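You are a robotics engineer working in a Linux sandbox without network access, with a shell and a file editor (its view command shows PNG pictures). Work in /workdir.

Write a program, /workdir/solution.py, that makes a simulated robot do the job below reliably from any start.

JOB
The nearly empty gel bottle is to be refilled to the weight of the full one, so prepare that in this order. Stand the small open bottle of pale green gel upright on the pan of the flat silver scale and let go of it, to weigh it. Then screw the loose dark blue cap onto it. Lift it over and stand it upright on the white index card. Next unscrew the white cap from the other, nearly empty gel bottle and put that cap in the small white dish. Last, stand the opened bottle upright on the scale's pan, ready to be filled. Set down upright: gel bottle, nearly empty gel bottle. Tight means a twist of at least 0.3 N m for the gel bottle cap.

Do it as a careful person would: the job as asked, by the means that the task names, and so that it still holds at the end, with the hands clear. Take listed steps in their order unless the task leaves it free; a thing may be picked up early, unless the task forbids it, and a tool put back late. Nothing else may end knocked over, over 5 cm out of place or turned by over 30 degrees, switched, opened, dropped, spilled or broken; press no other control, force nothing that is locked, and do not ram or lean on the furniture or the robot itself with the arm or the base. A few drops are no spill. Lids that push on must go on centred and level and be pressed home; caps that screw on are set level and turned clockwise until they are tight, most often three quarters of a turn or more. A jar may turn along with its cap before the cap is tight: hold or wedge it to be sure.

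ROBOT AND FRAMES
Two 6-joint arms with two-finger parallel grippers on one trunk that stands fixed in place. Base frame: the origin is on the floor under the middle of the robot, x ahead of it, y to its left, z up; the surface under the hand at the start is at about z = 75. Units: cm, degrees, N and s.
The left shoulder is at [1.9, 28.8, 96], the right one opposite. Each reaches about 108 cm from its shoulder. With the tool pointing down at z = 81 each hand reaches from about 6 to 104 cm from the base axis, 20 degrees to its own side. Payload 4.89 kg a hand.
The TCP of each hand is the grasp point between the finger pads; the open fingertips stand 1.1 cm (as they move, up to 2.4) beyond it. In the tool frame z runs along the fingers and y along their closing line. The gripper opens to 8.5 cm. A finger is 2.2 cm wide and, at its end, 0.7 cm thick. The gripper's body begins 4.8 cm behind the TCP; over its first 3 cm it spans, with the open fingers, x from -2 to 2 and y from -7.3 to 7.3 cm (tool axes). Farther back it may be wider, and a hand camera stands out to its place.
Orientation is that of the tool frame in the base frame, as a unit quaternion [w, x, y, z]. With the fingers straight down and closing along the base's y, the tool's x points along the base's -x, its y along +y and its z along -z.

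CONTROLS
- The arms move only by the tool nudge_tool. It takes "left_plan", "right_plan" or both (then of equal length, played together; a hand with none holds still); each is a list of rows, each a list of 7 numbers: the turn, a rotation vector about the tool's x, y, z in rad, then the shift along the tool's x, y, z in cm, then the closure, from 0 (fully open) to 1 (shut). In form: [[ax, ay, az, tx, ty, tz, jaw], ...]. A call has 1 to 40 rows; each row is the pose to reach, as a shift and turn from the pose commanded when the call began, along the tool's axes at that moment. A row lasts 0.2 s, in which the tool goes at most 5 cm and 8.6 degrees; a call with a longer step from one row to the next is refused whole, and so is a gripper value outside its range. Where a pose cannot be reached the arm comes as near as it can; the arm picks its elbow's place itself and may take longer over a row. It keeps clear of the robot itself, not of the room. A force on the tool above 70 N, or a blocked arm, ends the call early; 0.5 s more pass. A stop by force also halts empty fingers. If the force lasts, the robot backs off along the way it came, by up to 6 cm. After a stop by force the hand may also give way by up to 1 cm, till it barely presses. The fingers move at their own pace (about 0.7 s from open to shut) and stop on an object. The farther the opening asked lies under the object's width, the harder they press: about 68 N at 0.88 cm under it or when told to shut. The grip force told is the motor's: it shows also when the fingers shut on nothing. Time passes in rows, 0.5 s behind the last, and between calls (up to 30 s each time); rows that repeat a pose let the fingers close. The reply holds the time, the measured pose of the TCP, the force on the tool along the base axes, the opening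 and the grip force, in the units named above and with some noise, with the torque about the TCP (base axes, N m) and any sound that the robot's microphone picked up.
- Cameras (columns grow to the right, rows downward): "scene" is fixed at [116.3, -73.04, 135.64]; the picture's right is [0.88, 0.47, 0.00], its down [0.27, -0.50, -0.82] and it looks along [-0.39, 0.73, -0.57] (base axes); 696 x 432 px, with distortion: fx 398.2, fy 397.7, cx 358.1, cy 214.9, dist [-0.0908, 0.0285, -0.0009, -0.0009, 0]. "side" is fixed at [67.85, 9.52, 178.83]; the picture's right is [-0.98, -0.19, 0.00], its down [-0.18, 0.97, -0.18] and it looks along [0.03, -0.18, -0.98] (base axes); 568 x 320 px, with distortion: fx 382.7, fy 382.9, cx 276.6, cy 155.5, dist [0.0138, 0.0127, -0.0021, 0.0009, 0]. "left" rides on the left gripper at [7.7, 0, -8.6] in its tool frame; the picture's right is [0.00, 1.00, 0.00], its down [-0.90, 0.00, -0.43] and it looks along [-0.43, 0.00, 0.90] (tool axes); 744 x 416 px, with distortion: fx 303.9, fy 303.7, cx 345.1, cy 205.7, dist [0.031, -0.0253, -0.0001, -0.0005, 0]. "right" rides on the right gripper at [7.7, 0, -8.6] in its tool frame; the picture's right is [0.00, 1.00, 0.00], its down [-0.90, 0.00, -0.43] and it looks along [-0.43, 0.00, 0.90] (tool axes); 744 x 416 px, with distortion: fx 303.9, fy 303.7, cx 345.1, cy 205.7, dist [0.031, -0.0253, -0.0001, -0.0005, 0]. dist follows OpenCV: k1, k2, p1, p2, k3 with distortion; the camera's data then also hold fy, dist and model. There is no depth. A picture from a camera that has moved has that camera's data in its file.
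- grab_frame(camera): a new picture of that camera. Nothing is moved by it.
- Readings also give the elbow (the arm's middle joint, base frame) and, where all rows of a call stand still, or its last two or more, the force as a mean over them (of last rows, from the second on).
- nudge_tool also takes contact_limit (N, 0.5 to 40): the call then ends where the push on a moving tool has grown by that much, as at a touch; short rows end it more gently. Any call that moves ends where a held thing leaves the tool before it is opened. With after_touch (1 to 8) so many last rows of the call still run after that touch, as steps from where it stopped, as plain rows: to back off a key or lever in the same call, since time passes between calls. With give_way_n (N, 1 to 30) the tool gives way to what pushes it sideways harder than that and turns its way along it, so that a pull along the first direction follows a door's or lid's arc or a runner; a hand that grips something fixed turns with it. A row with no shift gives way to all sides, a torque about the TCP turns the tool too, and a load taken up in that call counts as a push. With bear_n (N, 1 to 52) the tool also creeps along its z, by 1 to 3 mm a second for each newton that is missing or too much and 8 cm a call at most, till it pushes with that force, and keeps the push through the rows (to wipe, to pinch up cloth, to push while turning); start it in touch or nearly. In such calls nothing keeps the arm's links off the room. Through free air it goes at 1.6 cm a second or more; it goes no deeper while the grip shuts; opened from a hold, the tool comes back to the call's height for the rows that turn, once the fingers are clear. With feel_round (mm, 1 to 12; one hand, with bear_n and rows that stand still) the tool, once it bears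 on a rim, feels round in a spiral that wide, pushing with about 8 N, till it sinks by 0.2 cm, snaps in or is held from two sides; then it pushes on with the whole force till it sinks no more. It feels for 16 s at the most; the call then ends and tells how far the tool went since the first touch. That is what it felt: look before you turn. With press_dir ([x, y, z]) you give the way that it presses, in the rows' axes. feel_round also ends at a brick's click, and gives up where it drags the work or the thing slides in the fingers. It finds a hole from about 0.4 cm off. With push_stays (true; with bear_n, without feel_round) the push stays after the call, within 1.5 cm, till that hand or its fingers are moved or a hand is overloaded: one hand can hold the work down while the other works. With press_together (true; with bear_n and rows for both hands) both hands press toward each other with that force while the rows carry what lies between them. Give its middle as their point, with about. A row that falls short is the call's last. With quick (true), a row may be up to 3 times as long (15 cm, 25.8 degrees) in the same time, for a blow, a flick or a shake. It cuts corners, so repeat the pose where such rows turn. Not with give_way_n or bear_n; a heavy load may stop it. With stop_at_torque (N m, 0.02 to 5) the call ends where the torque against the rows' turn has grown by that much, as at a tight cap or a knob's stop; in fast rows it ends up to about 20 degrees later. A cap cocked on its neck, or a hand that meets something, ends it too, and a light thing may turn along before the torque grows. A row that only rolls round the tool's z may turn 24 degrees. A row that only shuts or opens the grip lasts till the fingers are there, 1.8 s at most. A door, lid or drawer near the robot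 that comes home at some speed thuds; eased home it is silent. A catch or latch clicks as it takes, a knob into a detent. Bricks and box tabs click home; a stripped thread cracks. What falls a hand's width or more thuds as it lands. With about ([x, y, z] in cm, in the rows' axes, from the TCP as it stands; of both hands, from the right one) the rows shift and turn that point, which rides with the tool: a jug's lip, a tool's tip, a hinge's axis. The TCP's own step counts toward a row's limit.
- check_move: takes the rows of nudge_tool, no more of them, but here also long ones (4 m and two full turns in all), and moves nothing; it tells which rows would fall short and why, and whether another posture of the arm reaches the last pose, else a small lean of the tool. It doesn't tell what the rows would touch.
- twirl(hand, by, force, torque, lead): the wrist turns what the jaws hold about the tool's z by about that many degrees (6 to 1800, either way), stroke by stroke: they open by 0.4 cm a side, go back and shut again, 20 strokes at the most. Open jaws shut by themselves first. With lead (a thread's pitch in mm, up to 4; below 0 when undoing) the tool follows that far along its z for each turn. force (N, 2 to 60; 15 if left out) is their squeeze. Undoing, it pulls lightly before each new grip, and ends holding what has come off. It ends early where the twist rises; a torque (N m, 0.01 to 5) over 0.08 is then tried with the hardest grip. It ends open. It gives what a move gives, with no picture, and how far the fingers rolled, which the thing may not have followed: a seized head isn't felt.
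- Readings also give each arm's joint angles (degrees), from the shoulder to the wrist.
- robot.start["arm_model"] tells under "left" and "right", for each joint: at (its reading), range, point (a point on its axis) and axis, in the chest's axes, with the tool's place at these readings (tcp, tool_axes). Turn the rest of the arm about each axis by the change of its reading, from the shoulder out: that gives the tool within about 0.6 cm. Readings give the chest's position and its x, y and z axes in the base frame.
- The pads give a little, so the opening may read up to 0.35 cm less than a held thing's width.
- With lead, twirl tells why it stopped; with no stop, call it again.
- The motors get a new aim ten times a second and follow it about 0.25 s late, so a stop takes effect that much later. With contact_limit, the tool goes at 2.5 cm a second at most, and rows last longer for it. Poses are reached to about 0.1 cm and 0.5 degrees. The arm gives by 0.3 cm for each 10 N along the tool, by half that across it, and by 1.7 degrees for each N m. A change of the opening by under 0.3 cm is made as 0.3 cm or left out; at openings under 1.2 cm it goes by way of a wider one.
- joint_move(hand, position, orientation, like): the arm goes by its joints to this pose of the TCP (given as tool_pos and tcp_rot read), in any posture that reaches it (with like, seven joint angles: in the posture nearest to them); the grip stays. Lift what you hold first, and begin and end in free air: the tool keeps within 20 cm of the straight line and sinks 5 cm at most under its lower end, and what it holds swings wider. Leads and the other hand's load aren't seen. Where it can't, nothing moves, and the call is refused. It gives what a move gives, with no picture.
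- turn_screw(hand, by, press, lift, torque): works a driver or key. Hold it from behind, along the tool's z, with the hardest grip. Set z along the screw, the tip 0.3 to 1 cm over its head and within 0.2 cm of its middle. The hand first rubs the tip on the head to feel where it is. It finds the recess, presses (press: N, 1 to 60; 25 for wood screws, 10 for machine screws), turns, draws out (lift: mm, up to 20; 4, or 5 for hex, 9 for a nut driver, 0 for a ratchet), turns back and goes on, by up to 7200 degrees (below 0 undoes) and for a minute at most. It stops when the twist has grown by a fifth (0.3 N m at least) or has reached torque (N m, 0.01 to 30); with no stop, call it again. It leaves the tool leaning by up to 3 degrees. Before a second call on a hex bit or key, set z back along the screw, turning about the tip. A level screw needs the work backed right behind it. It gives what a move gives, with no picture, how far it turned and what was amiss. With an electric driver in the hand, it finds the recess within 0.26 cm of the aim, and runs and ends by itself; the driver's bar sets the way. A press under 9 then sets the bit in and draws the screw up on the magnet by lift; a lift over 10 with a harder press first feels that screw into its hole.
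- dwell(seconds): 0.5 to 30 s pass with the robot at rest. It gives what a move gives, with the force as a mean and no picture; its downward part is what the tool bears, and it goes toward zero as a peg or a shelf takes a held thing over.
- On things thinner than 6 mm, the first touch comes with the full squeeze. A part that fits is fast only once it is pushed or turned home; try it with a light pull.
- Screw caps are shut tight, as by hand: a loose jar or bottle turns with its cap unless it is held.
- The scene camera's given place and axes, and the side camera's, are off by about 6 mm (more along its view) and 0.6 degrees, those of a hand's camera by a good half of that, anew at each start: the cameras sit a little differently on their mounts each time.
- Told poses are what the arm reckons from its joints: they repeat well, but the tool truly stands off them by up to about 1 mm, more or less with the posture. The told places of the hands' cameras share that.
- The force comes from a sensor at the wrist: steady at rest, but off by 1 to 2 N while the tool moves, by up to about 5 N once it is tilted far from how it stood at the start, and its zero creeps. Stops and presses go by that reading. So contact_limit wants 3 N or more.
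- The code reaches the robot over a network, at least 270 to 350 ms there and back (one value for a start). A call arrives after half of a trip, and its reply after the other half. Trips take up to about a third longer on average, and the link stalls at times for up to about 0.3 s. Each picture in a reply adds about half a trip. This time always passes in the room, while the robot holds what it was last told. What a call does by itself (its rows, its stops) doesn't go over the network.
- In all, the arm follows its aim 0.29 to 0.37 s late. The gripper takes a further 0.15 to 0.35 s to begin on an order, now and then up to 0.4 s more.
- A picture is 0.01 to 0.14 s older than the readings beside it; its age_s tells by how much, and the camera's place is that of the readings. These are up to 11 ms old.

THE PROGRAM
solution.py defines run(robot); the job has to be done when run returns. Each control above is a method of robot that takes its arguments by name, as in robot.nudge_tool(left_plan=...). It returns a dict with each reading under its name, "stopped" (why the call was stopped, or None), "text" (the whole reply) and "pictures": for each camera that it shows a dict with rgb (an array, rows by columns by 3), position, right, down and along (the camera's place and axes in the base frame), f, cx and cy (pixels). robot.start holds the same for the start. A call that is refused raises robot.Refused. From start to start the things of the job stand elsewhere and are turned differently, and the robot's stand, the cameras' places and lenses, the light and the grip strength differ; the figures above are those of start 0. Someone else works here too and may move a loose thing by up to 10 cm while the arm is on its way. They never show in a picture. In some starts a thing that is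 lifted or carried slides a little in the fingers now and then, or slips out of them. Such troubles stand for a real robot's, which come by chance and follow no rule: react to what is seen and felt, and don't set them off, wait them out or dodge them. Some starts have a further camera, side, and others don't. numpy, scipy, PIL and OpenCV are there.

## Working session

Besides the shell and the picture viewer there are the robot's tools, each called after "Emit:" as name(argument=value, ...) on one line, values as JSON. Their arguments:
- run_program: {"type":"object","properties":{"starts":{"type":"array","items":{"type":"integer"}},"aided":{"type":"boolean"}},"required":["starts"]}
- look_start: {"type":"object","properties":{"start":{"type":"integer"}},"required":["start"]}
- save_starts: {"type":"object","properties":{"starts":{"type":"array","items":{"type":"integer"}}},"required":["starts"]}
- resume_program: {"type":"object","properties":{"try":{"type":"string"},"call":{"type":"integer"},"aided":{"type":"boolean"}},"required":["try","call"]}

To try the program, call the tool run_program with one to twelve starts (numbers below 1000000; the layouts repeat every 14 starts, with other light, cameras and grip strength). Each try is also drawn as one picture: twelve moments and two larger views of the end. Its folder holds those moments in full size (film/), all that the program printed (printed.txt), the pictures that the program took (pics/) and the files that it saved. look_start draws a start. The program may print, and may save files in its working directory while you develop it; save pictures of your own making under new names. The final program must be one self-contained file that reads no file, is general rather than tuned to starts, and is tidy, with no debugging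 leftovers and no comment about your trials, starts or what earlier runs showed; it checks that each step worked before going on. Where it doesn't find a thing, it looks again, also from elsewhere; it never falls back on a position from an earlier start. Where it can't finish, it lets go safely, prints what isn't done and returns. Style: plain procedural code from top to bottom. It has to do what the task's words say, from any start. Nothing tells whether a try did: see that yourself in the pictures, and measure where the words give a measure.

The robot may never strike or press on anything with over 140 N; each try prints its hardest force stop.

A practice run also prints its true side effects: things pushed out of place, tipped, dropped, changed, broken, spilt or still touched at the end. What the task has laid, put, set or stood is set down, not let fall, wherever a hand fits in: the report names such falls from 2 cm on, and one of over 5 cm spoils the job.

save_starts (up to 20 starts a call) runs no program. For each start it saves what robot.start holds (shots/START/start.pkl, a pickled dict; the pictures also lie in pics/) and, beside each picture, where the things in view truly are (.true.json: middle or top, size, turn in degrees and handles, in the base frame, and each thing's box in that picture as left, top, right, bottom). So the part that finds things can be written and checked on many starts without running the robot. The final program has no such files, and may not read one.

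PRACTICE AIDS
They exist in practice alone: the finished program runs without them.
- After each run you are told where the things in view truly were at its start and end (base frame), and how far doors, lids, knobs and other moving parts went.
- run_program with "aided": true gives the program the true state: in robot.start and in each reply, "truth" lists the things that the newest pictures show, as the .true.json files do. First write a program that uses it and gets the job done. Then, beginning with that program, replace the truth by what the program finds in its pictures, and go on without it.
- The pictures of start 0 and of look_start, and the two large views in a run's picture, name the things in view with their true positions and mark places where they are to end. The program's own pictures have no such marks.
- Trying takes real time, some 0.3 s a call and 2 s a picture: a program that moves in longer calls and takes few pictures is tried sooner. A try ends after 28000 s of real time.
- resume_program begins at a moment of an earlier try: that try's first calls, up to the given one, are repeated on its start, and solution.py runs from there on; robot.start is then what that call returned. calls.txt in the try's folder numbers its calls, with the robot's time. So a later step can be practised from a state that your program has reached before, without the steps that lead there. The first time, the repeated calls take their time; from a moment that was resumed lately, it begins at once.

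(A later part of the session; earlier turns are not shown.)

```bash
cd /workdir && cat dev/src/c_see.py
```

```text
# ---------------------------------------------------------------- seeing

def ramp(values, low, high):
    return np.clip((values - low) / (high - low), 0, 1)


def grid_of(*axes):
    return np.stack(np.meshgrid(*axes), -1).reshape(-1, len(axes)).astype(float)


def project(view, points):
    """The pixels and depths of points in a view."""
    local = (points - view["position"]) @ np.array([view["right"], view["down"], view["along"]]).T
    depth = np.maximum(local[..., 2:], 1.0)
    flat = np.clip(local[..., :2] / depth, -4, 4)
    square = np.minimum((flat ** 2).sum(-1, keepdims=True), 2.2)
    bent = flat * (1 + view["dist"][0] * square + view["dist"][1] * square ** 2)
    return (bent * view["f"] + [view["cx"], view["cy"]]).astype(np.float32), depth[..., 0]


def sample(image, pixels):
    """An image's values at rows of pixels; zero outside the picture."""
    return cv2.remap(image, pixels.astype(np.float32), None, cv2.INTER_LINEAR)


def paint(mask, view, corners, value):
    pixels, depth = project(view, corners)
    if depth.mean() > 3:
        cv2.fillConvexPoly(mask, cv2.convexHull(pixels.round().astype(np.int32)), value)


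def ring(length, width, height, roundness=1.0):
    """Points round a level ellipse; with less roundness it tends to a rectangle."""
    spokes = unit(np.arange(24) * 15 + 7.5).T
    return np.c_[np.sign(spokes) * np.abs(spokes) ** roundness * [length, width], np.full(len(spokes), height)]


def rings_of(name, grown=0.0):
    """A thing's shape as rings round its axis, from the bottom up."""
    length, width, height = np.add(SIZE[name], (grown, grown, 0))
    if is_bottle(name):
        radius, top = (SIZE[BLUE][0] + grown, height) if name in cap_on else (0.8 + grown, SHOULDER + 1.2)
        rings = [ring(length - 0.1, width - 0.05, 0.1, 0.8), ring(length, width, SHOULDER, 0.8),
                 ring(radius, radius, CAP_TIGHT), ring(radius, radius, top + 2 * grown)]
    elif name in (SCALE, CARD):
        rings = [ring(length, width, height, 0.2 if name == SCALE else 0.0)]
    else:
        taper = 1.3 if name == DISH else 0.0
        rings = [ring(length - taper, width - taper, 0), ring(length, width, height - 0.1)]
    return [np.roll(points, 1, 1) + [-height / 2, 0, width - grown] for points in rings] if name in lying else rings


def placed(rings, places):
    """The points of rings for each of many places [x, y, yaw, z]."""
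    x, y, z = np.concatenate(rings).T
    cos, sin = unit(places[:, 2:3])
    return np.stack([cos * x - sin * y, sin * x + cos * y, 0 * cos + z], -1) + places[:, None, [0, 1, 3]]


def solids_of_hand(hand, own):
    """The corners of solids that enclose a gripper and its load, and the arm if it is not the camera's own."""
    place, axes = measured(hand)
    inner = now[hand + "_gripper_width"] / 2 - 0.3
    tip = FINGER_TIP + 0.3 - 1.2 * (inner / 4) ** 2
    pad = [(x, y, z) for x in (-1.4, 1.4) for y, z in ((inner, tip), (inner + 1.3, tip), (inner, -3), (inner + 2.5, -3))]
    knuckle = [(x, y, z) for x in (-2.2, 2.2) for y, z in ((inner + 0.4, -1.5), (inner + 2.6, -1.5), (1, -6), (8, -6))]
    solids = [place + np.multiply(part, [1, side, 1]) @ axes.T for part in (pad, knuckle) for side in (1, -1)]
    if hand in held:
        solids.append(placed(rings_of(held[hand][0], 0.4), np.insert(foot_of_load(hand), 2, pose_of(hand)[3])[None])[0])
    if not own:
        centres, radii = balls_of(hand, pose_of(hand)[None], 2 * inner, is_flipped(hand))
        solids += [centre + 1.3 * radius * np.r_[np.eye(3), -np.eye(3)] for centre, radius in zip(centres[0], radii)]
    return solids


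def view_of(picture, camera_hand):
    """Adds to a picture its colours, as lightness, redness and yellowness, and where no hand is in the way.

    The wooden table top serves as the reference for brightness and colour cast.
    """
    red, green, blue = np.log(cv2.GaussianBlur(picture["rgb"].astype(np.float32), (0, 0), 0.9) + 6).transpose(2, 0, 1)
    colours = np.dstack([green, red - green, green - blue])
    wood = (colours[..., 1] > 0.15) & (colours[..., 2] > 0.3)
    if wood.any():
        colours += WOOD - np.median(colours[wood], 0)
    view = dict(picture, colours=colours, clear=np.ones(green.shape, np.float32))
    for hand in SIDE:
        for corners in solids_of_hand(hand, hand == camera_hand):
            paint(view["clear"], view, corners, 0)
    return view


def mask_for(name, view):
    """The part of a view that the other things do not explain; of those that may bear the thing, only the rim is out."""
    mask = view["clear"].copy()
    for other in things.keys() - {name}:
        free = np.ones_like(mask)
        paint(free, view, placed(rings_of(other, 0.8 if other in BEARERS else 0.2), things[other][None])[0], 0)
        if other in (SCALE, CARD) and is_bottle(name) or other in BEARERS and name in (BLUE, WHITE):
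            top = rings_of(other, -0.8)[-1]
            top[:, 0] = np.maximum(top[:, 0], -PAN_BACK)
            paint(free, view, placed([top], things[other][None])[0], 1)
        mask *= free
    return mask


def outline(view, solids, count, band):
    """Evenly spread pixels round the silhouettes of solids, and from each a step of so many cm outward."""
    pixels, depth = project(view, solids)
    directions = unit(np.arange(0, 360, 15) + 4).astype(np.float32)
    corners = np.take_along_axis(pixels, (pixels @ directions).argmax(1)[..., None], 1)
    edges = np.roll(corners, -1, 1) - corners
    lengths = np.linalg.norm(edges, axis=-1) + 1e-4
    ends = lengths.cumsum(1)
    along = (np.arange(count) + 0.5) / count * ends[:, -1:]
    edge = np.arange(len(solids))[:, None], (along[..., None] > ends[:, None]).sum(-1)
    tangents = edges[edge] / lengths[edge][..., None]
    points = corners[edge] + edges[edge] - tangents * (ends[edge] - along)[..., None]
    return points, tangents[..., ::-1] * [1, -1] * np.maximum(band * view["f"] / depth.mean(1), 1.5)[:, None, None]


def likeness(name, colours, red_around=WOOD[1] - 0.04):
    """How well colours fit a thing, from 0 to 1. A clear bottle is merely greener than what is around it."""
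    light, red, yellow = np.moveaxis(colours, -1, 0)
    if name == BLUE:
        return ramp(yellow, 0.0, -0.2) * ramp(light, 0.1, -0.1)
    if is_bottle(name):
        return ramp(red_around - red, 0.01, 0.06) * ramp(light, -1.2, -0.8)
    darkest = {SCALE: -0.5, DISH: -0.3, CARD: 0.0, WHITE: -0.1}[name]
    return ramp(np.hypot(red, 0.6 * yellow), 0.27, 0.14) * ramp(light, darkest - 0.3, darkest)


def contrast(name, inner, rim, outer):
    """How much the colours across an outline speak for a thing's edge, from 0 to 1."""
    weights = np.array([3.0, 7.0, 4.0], np.float32)
    step = np.linalg.norm((inner - outer) * weights, axis=-1)
    if is_bottle(name):
        line = np.linalg.norm((rim - outer) * weights, axis=-1)
        greener = outer[..., 1] - np.minimum(inner[..., 1], rim[..., 1])
        return 0.5 * ramp(np.maximum(step, line), 0.07, 0.55) + 0.5 * ramp(greener, 0.005, 0.06)
    if name == WHITE:
        return ramp(inner[..., 0] - outer[..., 0], 0.02, 0.25) * (0.3 + 0.7 * likeness(name, inner))
    return ramp(step, 0.1, 1.6) * (0.3 + 0.7 * likeness(name, inner))


def agreement(name, solids, views, masks, band, count):
    """How well the views show a thing as each of the solids: by its edge, taken so many cm wide, and its colour."""
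    edge, seen, colour, filled = np.zeros((4, len(solids)))
    for view, mask in zip(views, masks):
        points, outward = outline(view, solids, count, band)
        clear = sample(mask, points - outward) * sample(mask, points + outward)
        across = [sample(view["colours"], points + shift * outward) for shift in (-1, 0, 1)]
        edge += (contrast(name, *across) * clear).mean(1)
        seen += clear.mean(1)
        middle = points.mean(1, keepdims=True)
        inside = middle + (points - middle) * np.resize([0.25, 0.55, 0.8], count)[:, None]
        clear = sample(mask, inside)
        red_around = np.median(across[2][..., 1], 1, keepdims=True)
        colour += (likeness(name, sample(view["colours"], inside), red_around) * clear).mean(1)
        filled += clear.mean(1)
    least = 0.5 if len(views) == 1 else 1.0
    return edge / np.maximum(seen, least) * (0.3 + 0.7 * colour / np.maximum(filled, least))


def match(name, places, views, masks, band, count):
    """The scores of a thing at many places.

    A cap's side mirrors what is near it, so the white one, and one that is on a bottle, are known by their top.
    """
    rings = rings_of(name)
    top = rings[-2 if name in lying else -1:]
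    scores = agreement(name, placed(top if name == WHITE else rings, places), views, masks, band, count)
    if name in cap_on:
        return np.sqrt(scores * agreement(cap_on[name], placed(top, places), views, masks, band, count // 2))
    return scores


def supported(name, places):
    """The places, with the height on which the thing would stand at each."""
    places = np.c_[places[:, :3], np.full(len(places), TABLE)]
    for other in things.keys() & set(BEARERS) if name not in BEARERS else ():
        places[distance_to(other, places[:, [0, 1, 3]]) == 0, 3] = middle_of(other)[2]
    return places


def refine(name, place, views, masks):
    """The best fit near a rough place, and its score."""
    length, width, _ = size_of(name)
    for step, band in ((0.4, 0.4), (0.2, 0.25), (0.1, 0.18)):
        shifts = step * np.arange(-2, 3)
        turns = [0] if length == width else step * np.arange(-3, 4) * (75 if length < 2 else 10)
        places = supported(name, place + grid_of(shifts, shifts, turns, [0]))
        scores = match(name, places, views, masks, band, 48)
        place = places[np.argmax(scores)]
    return scores.max(), place


def candidates(name, views, masks, near):
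    """The best fits of a thing to the views, with their scores: within 13 cm of near, or anywhere in reach."""
    length, width, _ = size_of(name)
    step = 1.0 if name in BEARERS else 0.7
    if near is None:
        places = grid_of(np.arange(40, 112, step), np.arange(-62, 46, step), [0], [0])
    else:
        places = grid_of(*[np.arange(-13, 13.1, step)] * 2, [0], [0])
        places = near + places[np.linalg.norm(places, axis=1) < 13]
    places = supported(name, places)
    cores = placed([ring(0.6 * width, 0.6 * width, points[:, 2].mean())[::3] for points in rings_of(name)], places)
    seen, fitting = np.zeros((2, len(places)))
    for view, mask in zip(views, masks):
        pixels = project(view, cores)[0]
        seen += sample(mask, pixels).mean(1)
        fitting += (sample(mask, pixels) * likeness(name, sample(view["colours"], pixels))).mean(1)
    places = places[np.argsort(-fitting / np.maximum(seen, 0.5))[:1500]]
    turns = [0] if length == width else np.arange(0, 360 if name in lying else 180, 60 if length < 2 else 12)
    places = (places[:, None] + grid_of([0], [0], turns, [0])).reshape(-1, 4)
    scores = match(name, places, views, masks, 0.8 * step, 24)
    fits = []
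    for _ in range(4):
        best = places[np.argmax(scores)]
        fits.append(refine(name, best, views, masks))
        scores[np.linalg.norm(places[:, :2] - best[:2], axis=1) < 1.6] = -1
    return fits if near is None else fits + [refine(name, near, views, masks)]


def yaw_of_bottle(name, place, view):
    """The turn at which the dark line round a bottle's shoulder fits best."""
    mask = view["clear"].copy()
    if name in cap_on:
        paint(mask, view, placed(rings_of(name, 0.05)[2:], place[None])[0], 0)
    shifts = np.linspace(-0.24, 0.24, 7)
    places = place + grid_of(shifts, shifts, np.arange(0, 180, 4), [0.4])
    points, outward = outline(view, placed(rings_of(name)[1:2], places), 40, 0.15)
    inner, rim, outer = (sample(view["colours"], points + shift * outward)[..., 0] for shift in (-1, 0, 1))
    clear = sample(mask, points - outward) * sample(mask, points + outward)
    dark = ramp(outer - rim, 0, 0.2) + ramp(np.minimum(inner, outer) - rim, -0.02, 0.08)
    return places[np.argmax((dark * clear).sum(1) / np.maximum(clear.sum(1), 15)), 2]


def judge_posture(name, views, masks, near):
    """Notes whether a thing lies on its side."""
    lying.discard(name)
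    as_standing = max(score for score, _ in candidates(name, views, masks, near))
    lying.add(name)
    as_lying = max(score for score, _ in candidates(name, views, masks, near))
    log('posture', name, round(as_standing, 2), round(as_lying, 2))
    if as_lying < max(SURE_LYING[name], 0.8 * as_standing):
        lying.discard(name)


def locate(name, views, near=None):
    """The place [x, y, yaw, z] at which the views show a thing, or None. A fit where it was last counts for more."""
    masks = [mask_for(name, view) for view in views]
    if name in upset and name not in well_known:
        judge_posture(name, views, masks, near)
    fits = candidates(name, views, masks, near)
    bonus = 1.5 if name in BEARERS else 1.15
    fits = [(score * (bonus if near is not None and np.linalg.norm(place[:2] - near[:2]) < MOVED else 1), place)
            for score, place in fits if score > SURE[name]]
    if not fits:
        return None
    place = max(fits, key=lambda fit: fit[0])[1]
    if is_bottle(name) and name not in lying and len(views) == 1:
        place[2] = yaw_of_bottle(name, place, views[0])
    return place


def clutter_in(views):
    """The points of the table that no view shows as bare wood and that none of the job's things explains."""
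    points = grid_of(np.arange(40, 112, 0.7), np.arange(-62, 46, 0.7), [TABLE])
    seen, wood = np.zeros((2, len(points)), bool)
    for view in views:
        pixels = project(view, points[:, None])[0]
        light, red, yellow = sample(view["colours"], pixels)[:, 0].T
        clear = sample(mask_for(None, view), pixels)[:, 0] > 0.99
        seen |= clear
        wood |= clear & (red > 0.15) & (yellow > 0.15) & (light > -0.7)
    explained = np.min([distance_to(name, points) for name in things], 0) < 1.5
    return points[seen & ~wood & ~explained, :2]
```

```bash
cd /workdir && cat dev/src/d_look.py
```

```text
# ---------------------------------------------------------------- looking

def take_view(hand):
    return view_of(command("grab_frame", camera=hand)["pictures"][hand], hand)


def viewpoint(hand, xy, distance, forward, heading):
    """A pose in reach whose camera sees a place from as nearly above as can be, so many degrees ahead of it."""
    headings, leans = (grid.ravel() for grid in np.meshgrid(heading + np.arange(-180, 180, 15), (0, 10, 20, 30, 40)))
    poses = np.c_[np.zeros((len(leans), 3)), headings, leans]
    axes = axes_of(poses)
    sight = axes @ [-np.sin(np.radians(forward)), 0, np.cos(np.radians(forward))]
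    poses[:, :3] = np.r_[xy[:2], TABLE] - distance * sight - axes @ CAMERA
    poses[:, 2] = np.maximum(poses[:, 2], HOVER)
    usable = in_reach(hand, poses) & (gaps_of(hand, poses, FULL_OPENING).min(1) > 1.5)
    if not usable.any():
        return None
    costs = leans / 5 + np.abs(headings - heading) / 45 + np.abs(arm_layout(hand, poses, False)[1]) / 150
    return poses[np.argmin(np.where(usable, costs, np.inf))]


def survey(names, least_views):
    """Searches the table from high up for the named things, from more places as long as one is missing."""
    views, missing = [], list(names)
    unclamp()
    call_up("right")
    for x, y, heading in ((60, -28, 0), (60, 0, 0), (66, 4, 50), (72, -30, 70), (70, 2, -40), (72, -45, 20)):
        travel("right", np.array([x, y, TABLE + 33, heading, 0.0]), FULL_OPENING)
        views.append(take_view("right"))
        for name in missing[:] if len(views) >= least_views else ():
            place = locate(name, views)
            if place is not None:
                things[name] = place
                missing.remove(name)
        if not missing:
            return views
    raise Setback("could not find the " + " and the ".join(missing))


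def inspect(hand, name):
    """Measures from close by where a thing stands now; where it is not seen, looks from farther and elsewhere."""
    close = (36, 18) if name in (SCALE, CARD, DISH) else (25, 9)
    for attempt in range(8):
        if attempt == 5:
            survey([name], 6)
        call_up(hand)
        distance, forward = close if attempt in (0, 5) or name in well_known else (40, 18)
        pose = viewpoint(hand, things[name], distance, forward, pose_of(hand)[3] + 75 * bool(attempt) * (-1) ** (attempt // 2))
        well_known.discard(name)
        if pose is not None:
            travel(hand, pose, FULL_OPENING)
            shift = glance(hand, name)
            if shift is not None:
                well_known.add(name)
                if shift < 3 and distance == close[0]:
                    return
    well_known.discard(name)
    raise Setback(f"could not get a good look at the {name}")


def glance(hand, name):
    """Looks for a thing from where the hand is and notes its place. Returns how far that changed, or None."""
    place = locate(name, [take_view(hand)], things[name])
    if place is None:
        return None
    shift = np.linalg.norm(place[:2] - things[name][:2])
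    if shift > MOVED:
        log('MOVED', name, things[name], place)
    if shift > MOVED or name not in well_known:
        things[name] = place
    return shift


def mouth_is_at_top(hand):
    """Whether the blue cap's black mouth is at the end that is noted as its top."""
    pose = viewpoint(hand, things[BLUE], 23, 32 if BLUE in lying else 9, wrap(things[BLUE][2], 180))
    if pose is None:
        raise Setback(f"there is no way to look into the {BLUE}")
    travel(hand, pose, FULL_OPENING)
    view = take_view(hand)
    place = locate(BLUE, [view], things[BLUE])
    if place is None:
        raise Setback(f"the {BLUE} is not where it was")
    place[2] = things[BLUE][2] + wrap(place[2] - things[BLUE][2], 180)
    ends = placed(rings_of(BLUE, -0.7), place[None]).reshape(2, -1, 3)
    nearer = np.argmin(np.linalg.norm(ends.mean(1) - view["position"], axis=1))
    light = np.median(sample(view["colours"], project(view, ends[nearer][None])[0])[..., 0])
    log('mouth', nearer, light)
    return (light < -1.8) == (nearer == 1)


def is_still_there(hand, name):
    shift = glance(hand, name)
    if shift is None or shift > MOVED:
        well_known.discard(name)
    return name in well_known
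```

```bash
cd /workdir && cat dev/src/e_job.py
```

```text
# ---------------------------------------------------------------- picking and placing

def approach_opening(name):
    return 2 * size_of(name)[1] + (2.7 if is_bottle(name) else 2.3)


def grip_poses(foot, tip_height, headings, lean):
    """Poses that take a thing standing at foot, with the fingers' lowest edge so high above that."""
    sin, cos = np.sin(np.radians(lean)), np.cos(np.radians(lean))
    z = foot[2] + tip_height + FINGER_TIP * cos + FINGER_HALF * sin
    return np.array([np.r_[foot[:2] - 1.4 * sin * unit(heading), z, heading, lean] for heading in headings])


def costs_of(hand, poses, opening, ignore):
    """Less for poses with more room and an easier wrist; infinite for those out of reach or too near other things."""
    hovers = poses.copy()
    hovers[:, 2] = np.maximum(poses[:, 2], HOVER)
    room = gaps_of(hand, poses, opening, ignore, other_arm=hand == "right" and bool(steadied)).min(1)
    usable = in_reach(hand, poses) & in_reach(hand, hovers) & (room > 0.4)
    return np.where(usable, np.abs(arm_layout(hand, poses, False)[1]) / 150 - np.minimum(room, 2.5), np.inf)


def cheapest(poses, costs):
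    return poses[np.argmin(costs)] if np.isfinite(costs.min()) else None


def plan_pick(hand, name, lean):
    """The pose in which to take a thing across its narrow side; an open bottle low down, so that it has room to slide."""
    x, y, yaw, z = things[name]
    tips = [TIP_ON_CAP] if name in lying or not is_bottle(name) else [TIP_ON_BOTTLE] + [TIP_LOW] * (name not in cap_on)
    poses = np.concatenate([grip_poses(np.r_[x, y, z], tip, yaw + np.arange(0, 360, 7.5), lean) for tip in tips])
    askew = np.abs(wrap(poses[:, 3] - yaw, 180)) * (1 / 5 if name in lying else is_bottle(name) / 15)
    return cheapest(poses, costs_of(hand, poses, approach_opening(name), (name,)) + askew + 0.6 * poses[:, 2])


def plan_put(hand, name, grip, pose, foot, yaw_change=None, onto=None):
    """The pose that stands a thing at foot, leaning like the given one and turned from it by yaw_change, if given.

    grip is the thing's foot in the tool frame.
    """
    turns = np.arange(-180, 180, 7.5)
    costs = np.abs(turns) / 300
    if yaw_change is not None:
        turns = turns + wrap(yaw_change, 7.5)
        costs = costs + np.abs(wrap(turns - yaw_change, 180)) / 4
    poses = pose + turns[:, None] * [0, 0, 0, 1, 0]
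    poses[:, :3] = foot - axes_of(poses) @ grip
    return cheapest(poses, costs + costs_of(hand, poses, approach_opening(name), (name, onto)))


def plan_carry(name, foot, yaw, onto, leans):
    """The hand that takes a thing to foot with the least lean, and its poses at both ends."""
    ends = np.array([things[name][:2], foot[:2]])
    hands = sorted(SIDE, key=lambda hand: np.linalg.norm(ends - link[hand][:2], axis=1).max() - 6 * (hand == "right"))
    for lean in leans:
        for hand in hands:
            pick = plan_pick(hand, name, lean)
            if pick is not None:
                grip = (things[name][[0, 1, 3]] - pick[:3]) @ axes_of(pick)
                put = plan_put(hand, name, grip, pick, foot, None if yaw is None else yaw - things[name][2], onto)
                if put is not None:
                    return hand, pick, put
    return None


def lower_onto(hand, name, pose, opening):
    """Brings the open fingers down round a thing, unless that has been moved."""
    travel(hand, raised(pose, HOVER), FULL_OPENING)
    if not is_still_there(hand, name):
        raise Setback(f"the {name} is not where it was")
    closure[hand] = 1 - opening / FULL_OPENING
    upset.add(name)
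    if creep(hand, pose):
        raise Setback(f"the fingers met something on their way down to the {name}")
    settle(hand, pose)


def take_hold(hand, name, foot):
    """Shuts the fingers on a thing whose foot is at the given place."""
    width = set_jaws(hand, 1.6)
    if not (2.1 < width < (4.0 if is_bottle(name) else 2.5) and now[hand + "_grasp_force"] > 15):
        raise Setback(f"the fingers did not close on the {name}")
    place, axes = measured(hand)
    held[hand] = name, axes.T @ (foot - place)
    things.pop(name, None)


def pick_up(hand, name, pose):
    lower_onto(hand, name, pose, approach_opening(name))
    take_hold(hand, name, things[name][[0, 1, 3]])
    glide(hand, raised(pose, pose[2] + LIFT))


def set_down(hand, pose, surface, yaw):
    """Lowers what the hand holds till it stands, lets go and rises."""
    name = held[hand][0]
    for _ in range(2):
        if not creep(hand, raised(pose, pose[2] - 0.8), limit=3.0, step=0.3):
            raise Setback(f"nothing took the weight of the {name}")
        foot = foot_of_load(hand)
        if foot[2] < surface + 0.3:
            break
    log('set down', name, foot, 'surface', surface)
    del held[hand]
    set_jaws(hand, now[hand + "_gripper_width"] + (2.2 if is_bottle(name) else 0.8))
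    things[name] = np.r_[foot[:2], yaw, surface]
    well_known.add(name)
    upset.discard(name)
    rise(hand)


def middle_of(name):
    """Where a thing that is put on the scale's pan, on the card or into the dish has its foot."""
    x, y, yaw, _ = things[name]
    if name == SCALE:
        return np.r_[[x, y] + PAN_SHIFT * unit(yaw), TABLE + SIZE[SCALE][2]]
    return np.r_[x, y, TABLE + (DISH_FLOOR if name == DISH else SIZE[CARD][2])]


def deliver(hand, pick, put, yaw_before, onto=None):
    """Carries the hand's load to the pose put and sets it down; follows the thing onto if that has moved."""
    name = held[hand][0]
    above = LIFT if onto is None else LIFT + 1 + (onto == DISH) * (SIZE[DISH][2] - DISH_FLOOR)
    travel(hand, raised(put, put[2] + above))
    if onto is not None and not is_still_there(hand, onto):
        put = plan_put(hand, *held[hand], put, middle_of(onto), onto=onto)
        if put is None:
            raise Setback(f"the {onto} is not where it was")
        travel(hand, raised(put, put[2] + above))
    set_down(hand, put, TABLE if onto is None else middle_of(onto)[2], yaw_before + put[3] - pick[3])


def carry(name, foot=None, yaw=None, onto=None, leans=(0, 15, 30, 40, 50)):
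    """Moves a thing to a place on the table or onto another thing. Returns the hand that did it, or None."""
    unclamp()
    while True:
        plan = plan_carry(name, middle_of(onto) if onto else foot, yaw, onto, leans)
        if plan is None:
            return None
        hand, pick, put = plan
        unsure = [thing for thing in (onto, name) if thing is not None and thing not in well_known]
        if not unsure:
            break
        inspect(hand, unsure[0])
    log('carry', name, onto, hand, pick, put)
    call_up(hand)
    yaw_before = things[name][2]
    pick_up(hand, name, pick)
    deliver(hand, pick, put, yaw_before, onto)
    return hand


def hold_pose(xy, heading):
    return np.r_[xy[:2] + 0.8 * unit(heading), TABLE + HOLD_HEIGHT, heading, HOLD_LEAN]


def free_spot(name, origin, toward, for_holding=False):
    """A bare place on the table, near the way from origin toward another place, that both hands reach from above.

    Returns the place, and the heading from which the left hand can hold a bottle there.
    """
    grid = np.stack(np.meshgrid(np.arange(45.0, 95), np.arange(-35.0, 36)), -1).reshape(-1, 2)
    grid = grid[(Delaunay(link["outline"]).find_simplex(grid) >= 0) & (link["clutter"].query(grid)[0] > 4.0)]
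    points = np.c_[grid, np.full(len(grid), TABLE)]
    allowance = {CARD: -3, SCALE: -1, BLUE: 2 * for_holding}
    room = np.min([distance_to(other, points) - allowance.get(other, 0) for other in things if other != name], 0)
    if steadied:
        centres, radii = balls_of("left", pose_of("left")[None], 2.5, True)
        room = np.minimum(room, (np.linalg.norm(grid[:, None] - centres[0, :, :2], axis=-1) - radii).min(1))
    for hand in SIDE:
        above = np.c_[grid, np.tile([HOVER + 3, 0, 0], (len(grid), 1))]
        room[arm_layout(hand, above, False)[0] > 0.975] = 0
    way = np.linalg.norm(grid - origin[:2], axis=1) + np.linalg.norm(grid - toward[:2], axis=1)
    best = (np.inf, None, None)
    for heading in (120, 135, 150, 165, 180) if for_holding else (0,):
        costs = np.where(room > 5.0, 0.1 * way - 0.6 * np.minimum(room, 10), np.inf)
        if for_holding:
            poses = np.array([hold_pose(xy, heading) for xy in grid])
            gaps = gaps_of("left", poses, 6.0, (name,), flipped=True, other_arm=False).min(1)
            costs = np.where(in_reach("left", poses, True) & (gaps > 0.8),
                             costs - np.minimum(gaps, 2.5) + abs(heading - 145) / 40, np.inf)
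        if costs.min() < best[0]:
            best = costs.min(), points[np.argmin(costs)], heading
    if best[1] is None:
        raise Setback(f"there is no free place for the {name}")
    return best[1:]


def put_aside(hand, toward):
    """Sets the hand's load down on the bare table."""
    name, pose = held[hand][0], pose_of(hand)
    put = plan_put(hand, *held[hand], pose, free_spot(name, pose, toward)[0])
    if put is None:
        raise Setback(f"there is no way to put the {name} down")
    deliver(hand, pose, put, pose[3])


def tip(name):
    """Gives a thing a quarter turn: the hand takes it leaning toward the end that is to go down, and leans back."""
    x, y, yaw, z = things[name]
    _, width, height = SIZE[name]
    reach = min(height / 2, 4.0)
    middle = np.r_[[x, y] - (height / 2 - reach) * unit(yaw), z + width]
    poses = np.array([np.r_[middle, way + turn, lean] for way in ([yaw] if name in lying else range(0, 360, 15))
                      for turn, lean in ((0, -45), (180, 45))])
    poses[:, :3] -= 2.1 * axes_of(poses)[:, :, 2]
    spot = free_spot(name, middle, middle)[0]
    for hand in ("right", "left"):
        pick = cheapest(poses, costs_of(hand, poses, approach_opening(name), (name,)))
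        if pick is None:
            continue
        foot = middle + np.r_[np.sign(pick[4]) * reach * unit(pick[3]), 0]
        put = plan_put(hand, name, (foot - pick[:3]) @ axes_of(pick), pick * [1, 1, 1, 1, -1], spot)
        if put is not None:
            log('tip', name, hand, pick, put)
            call_up(hand)
            lower_onto(hand, name, pick, approach_opening(name))
            take_hold(hand, name, foot)
            glide(hand, raised(pick, pick[2] + reach + LIFT))
            lying.symmetric_difference_update({name})
            deliver(hand, pick, put, heading_of(middle - foot))
            return True
    return False


def hand_near(name):
    return min(SIDE, key=lambda hand: np.linalg.norm(link[hand][:2] - things[name][:2]) - 6 * (hand == "right"))


def stand_up(name):
    """Looks at a thing that may have fallen over, and turns it till it stands upright."""
    for _ in range(6):
        if name not in upset:
            return
        unclamp()
        hand = hand_near(name)
        well_known.discard(name)
        inspect(hand, name)
        inverted = name == BLUE and mouth_is_at_top(hand)
        if not (inverted or name in lying):
            upset.discard(name)
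            return
        things[name][2] += 180 * inverted
        if not tip(name):
            carry(name, free_spot(name, things[name], things[name])[0], things[name][2] + 60)
        upset.add(name)
    raise Setback(f"the {name} could not be stood up")


def stands_on(name, onto):
    reach = {SCALE: 4.5, CARD: 2.2, DISH: 2.2}[onto]
    return name in things and np.linalg.norm(things[name][:2] - middle_of(onto)[:2]) < reach


def put_onto(name, onto):
    """Takes a thing to the scale, the card or the dish, by way of the table if one hand cannot do it well."""
    if is_bottle(name):
        stand_up(name)
    hand = min(SIDE, key=lambda hand: np.linalg.norm(pose_of(hand)[:2] - things[name][:2]))
    if not stands_on(name, onto):
        hand = carry(name, onto=onto, leans=(0,) if is_bottle(name) else (0, 15, 30, 40, 50))
    if hand is None:
        carry(name, free_spot(name, things[name], things[onto])[0])
        hand = carry(name, onto=onto)
    if hand is None:
        raise Setback(f"the {onto} is out of reach")
    for thing in (name, onto):
        inspect(hand, thing)
    if not stands_on(name, onto):
        raise Setback(f"the {name} is not well on the {onto}")


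# ---------------------------------------------------------------- working the caps

def top_pose(bottle, tip_height, turn=0):
    x, y, yaw, z = things[bottle]
    poses = grip_poses(np.r_[x, y, z], tip_height, yaw + turn + np.array([0, 180]), 0)
    return poses[np.argmin(np.abs(arm_layout("right", poses, False)[1] + 45))]


def clamp(bottle):
    """Stands a bottle where there is room, centres it lengthwise with the right hand and holds it with the left."""
    if bottle in steadied:
        return
    stand_up(bottle)
    spot, heading = free_spot(bottle, things[bottle], things[SCALE], for_holding=True)
    log('spot', spot, heading)
    if carry(bottle, spot, heading) is None:
        raise Setback(f"the {bottle} is out of reach")
    call_up("right")
    if abs(wrap(things[bottle][2] - heading, 180)) > 30:
        raise Setback(f"the {bottle} could not be turned for holding it")
    things[bottle][2] = heading
    pose = top_pose(bottle, TIP_ON_BOTTLE, 90)
    lower_onto("right", bottle, pose, 6.4)
    log('pinch', set_jaws("right", 3.0))
    if not 3.3 < now["right_gripper_width"] < 4.1:
        raise Setback(f"the fingers missed the {bottle}")
    set_jaws("right", 6.4)
    rise("right")
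    park("right")
    flip_left_wrist(True)
    lower_onto("left", bottle, hold_pose(things[bottle], heading), 6.0)
    if not 2.2 < set_jaws("left", 1.6) < 3.2:
        raise Setback(f"the left hand did not close on the {bottle}")
    steadied.append(bottle)
    upset.discard(bottle)
    log('holder', now['left_gripper_width'], now['left_grasp_force'], now['left_wrist_force'])


def plan_crosswise_pick(name):
    """Two poses at right angles in which the right hand can close on a cap."""
    poses = grip_poses(things[name][[0, 1, 3]], TIP_ON_CAP, np.arange(0, 360, 7.5), 0)
    costs = costs_of("right", poses, approach_opening(name), (name,))
    return cheapest(np.stack([poses, np.roll(poses, 12, 0)], 1), costs + np.roll(costs, 12))


def fetch_blue_cap():
    """Takes the cap in the very middle of the fingers: a crosswise pinch centres it along their width."""
    poses = plan_crosswise_pick(BLUE)
    if poses is None:
        raise Setback(f"there is no room round the {BLUE}")
    first, second = sorted(poses, key=lambda pose: abs(wrap(pose[3] - pose_of("right")[3])))
    lower_onto("right", BLUE, first, approach_opening(BLUE))
    if not 2.15 < set_jaws("right", 2.0) < 2.5:
        raise Setback(f"the fingers missed the {BLUE}")
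    set_jaws("right", approach_opening(BLUE))
    travel("right", raised(first, first[2] + 3.5))
    travel("right", raised(second, second[2] + 3.5))
    creep("right", second)
    settle("right", second)
    take_hold("right", BLUE, things[BLUE][[0, 1, 3]])
    glide("right", raised(second, second[2] + LIFT))


def is_round_the_neck():
    """Eases the held cap up and moves it to both sides: only a cap over the neck is pushed back from both."""
    pose = raised(pose_of("right"), pose_of("right")[2] + 0.25)
    across = np.r_[unit(pose[3] + 90), 0]
    pushes = []
    for shift in (0, 0, 0.3, -0.3, 0):
        play("right", np.array([pose + np.r_[shift * across, 0, 0]] * 3))
        pushes.append(np.array(now["right_wrist_force"]) @ across)
        log('wiggle', np.round(pushes[-1], 1), now["right_wrist_force"][2])
    return pushes[3] - pushes[2] > 3.2


def seat_cap(bottle):
    """Lowers the held cap over the neck, feeling round for it if it lands on the rim."""
    pose = top_pose(bottle, CAP_SEATED + TIP_ON_CAP)
    above = raised(pose, pose[2] + 2.2)
    travel("right", raised(above, above[2] + 1.5))
    for spiral in (3, 3, 4, 5, 6, 7):
        glide("right", above)
        settle("right", above)
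        creep("right", raised(pose, pose[2] - 0.7), limit=4.0, step=0.2)
        log('cap foot', foot_of_load("right") - things[bottle][[0, 1, 3]])
        if pose_of("right")[2] > pose[2] + 0.35:
            command("nudge_tool", right_plan=[[0, 0, 0, 0, 0, 0, closure["right"]]] * 5, bear_n=5, feel_round=spiral)
            check_load("right")
            log('felt', foot_of_load("right") - things[bottle][[0, 1, 3]])
        if is_round_the_neck() and creep("right", raised(pose_of("right"), pose[2] - 0.7), limit=4.0, step=0.1):
            return
        glide("right", raised(pose_of("right"), above[2]))
    raise Setback("the cap does not go over the neck")


def twirl(by, force, torque):
    """Turns the cap between the right fingers. Returns how far they rolled and why they stopped."""
    reply = command("twirl", hand="right", by=by, force=force, torque=torque, lead=3 * float(np.sign(by)))
    closure["right"] = 1 - now["right_gripper_width"] / FULL_OPENING
    log('twirl', by, now['right_tool_pos'], now['right_gripper_width'], {k: v for k, v in reply.items() if k in ('stopped', 'fingers rolled', 'strokes')})
    return reply["fingers rolled"], reply["stopped"] or ""


def take_cap_off(bottle):
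    """Undoes a bottle's cap and lifts it from the neck."""
    clamp(bottle)
    cap, pose = cap_on[bottle], top_pose(bottle, CAP_TIGHT + TIP_ON_CAP)
    travel("right", raised(pose, HOVER + 1), 4.2)
    if creep("right", pose):
        raise Setback(f"the fingers met something on their way down to the {cap}")
    settle("right", pose)
    if set_jaws("right", 2.0) < 2.15:
        things[cap_on.pop(bottle)] = things[bottle].copy()
        upset.add(cap)
        raise Setback(f"the {cap} has fallen off")
    set_jaws("right", 3.3)
    if "come off" not in twirl(-1100, 30, 2.5)[1]:
        raise Setback(f"the {cap} did not come off")
    pose = pose_of("right")
    take_hold("right", cap, pose[:3] - [0, 0, FINGER_TIP + TIP_ON_CAP])
    del cap_on[bottle]
    glide("right", raised(pose, pose[2] + 3.5))


# ---------------------------------------------------------------- the job

def find_things():
    link["clutter"] = cKDTree(clutter_in(survey([SCALE, CARD, DISH, EMPTY, FULL, BLUE], 3)))
    link["outline"] = np.array([place[:2] for place in things.values()])


def weigh_full_bottle():
    put_onto(FULL, SCALE)
    command("dwell", seconds=1.5)


def screw_on_blue_cap():
    if FULL in cap_on:
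        take_cap_off(FULL)
    else:
        stand_up(BLUE)
        if plan_crosswise_pick(BLUE) is None:
            carry(BLUE, free_spot(BLUE, things[BLUE], things[BLUE])[0])
        if BLUE not in well_known:
            inspect("right", BLUE)
        clamp(FULL)
        fetch_blue_cap()
    seat_cap(FULL)
    cap_on[FULL] = held.pop("right")[0]
    set_jaws("right", 3.3)
    turned, why = twirl(1000, 15, 0.5)
    if "twist" not in why or turned < 300:
        raise Setback("the cap did not screw down")
    rise("right")


def unscrew_white_cap():
    if EMPTY in cap_on:
        take_cap_off(EMPTY)


def put_white_cap_in_dish():
    unscrew_white_cap()
    if "right" in held:
        pose = pose_of("right")
        put = plan_put("right", *held["right"], pose, middle_of(DISH), onto=DISH)
        if put is None:
            put_aside("right", things[DISH])
        else:
            deliver("right", pose, put, 0.0, DISH)
    put_onto(WHITE, DISH)


def clear_the_hands():
    unclamp()
    for hand in SIDE:
        park(hand)


def back_off():
    """After a setback: sets loads down, frees the fingers and takes nothing as known."""
    for hand in SIDE:
        if hand in held:
            put_aside(hand, pose_of(hand))
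        elif pose_of(hand)[2] < HOVER - 0.5 and not (hand == "left" and steadied):
            set_jaws(hand, max(now[hand + "_gripper_width"], 5.2))
            rise(hand)
    well_known.intersection_update(steadied)


def attempt(step, tries):
    for _ in range(tries):
        try:
            step()
            return True
        except Setback as setback:
            print(f"Setback: {setback}.")
            if step is not back_off:
                attempt(back_off, 3)
    return False


def run(robot):
    now.update(robot.start)
    link["robot"] = robot
    for hand in SIDE:
        link[hand] = np.add(robot.start["chest position"], robot.start["arm_model"][hand]["point"][0])
        closure[hand] = 0.0
    cap_on[EMPTY] = WHITE
    steps = [("find the things", find_things),
             ("weigh the full bottle", weigh_full_bottle),
             ("screw the blue cap onto it", screw_on_blue_cap),
             ("stand it on the card", lambda: put_onto(FULL, CARD)),
             ("unscrew the white cap", unscrew_white_cap),
             ("put the white cap in the dish", put_white_cap_in_dish),
             ("stand the opened bottle on the scale", lambda: put_onto(EMPTY, SCALE))]
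    while steps and attempt(steps[0][1], 8):
        log('DONE', steps[0][0])
        steps.pop(0)
    attempt(clear_the_hands, 3)
    print("Not done: " + "; ".join(words for words, _ in steps) + "." if steps else "The job is done.")
```

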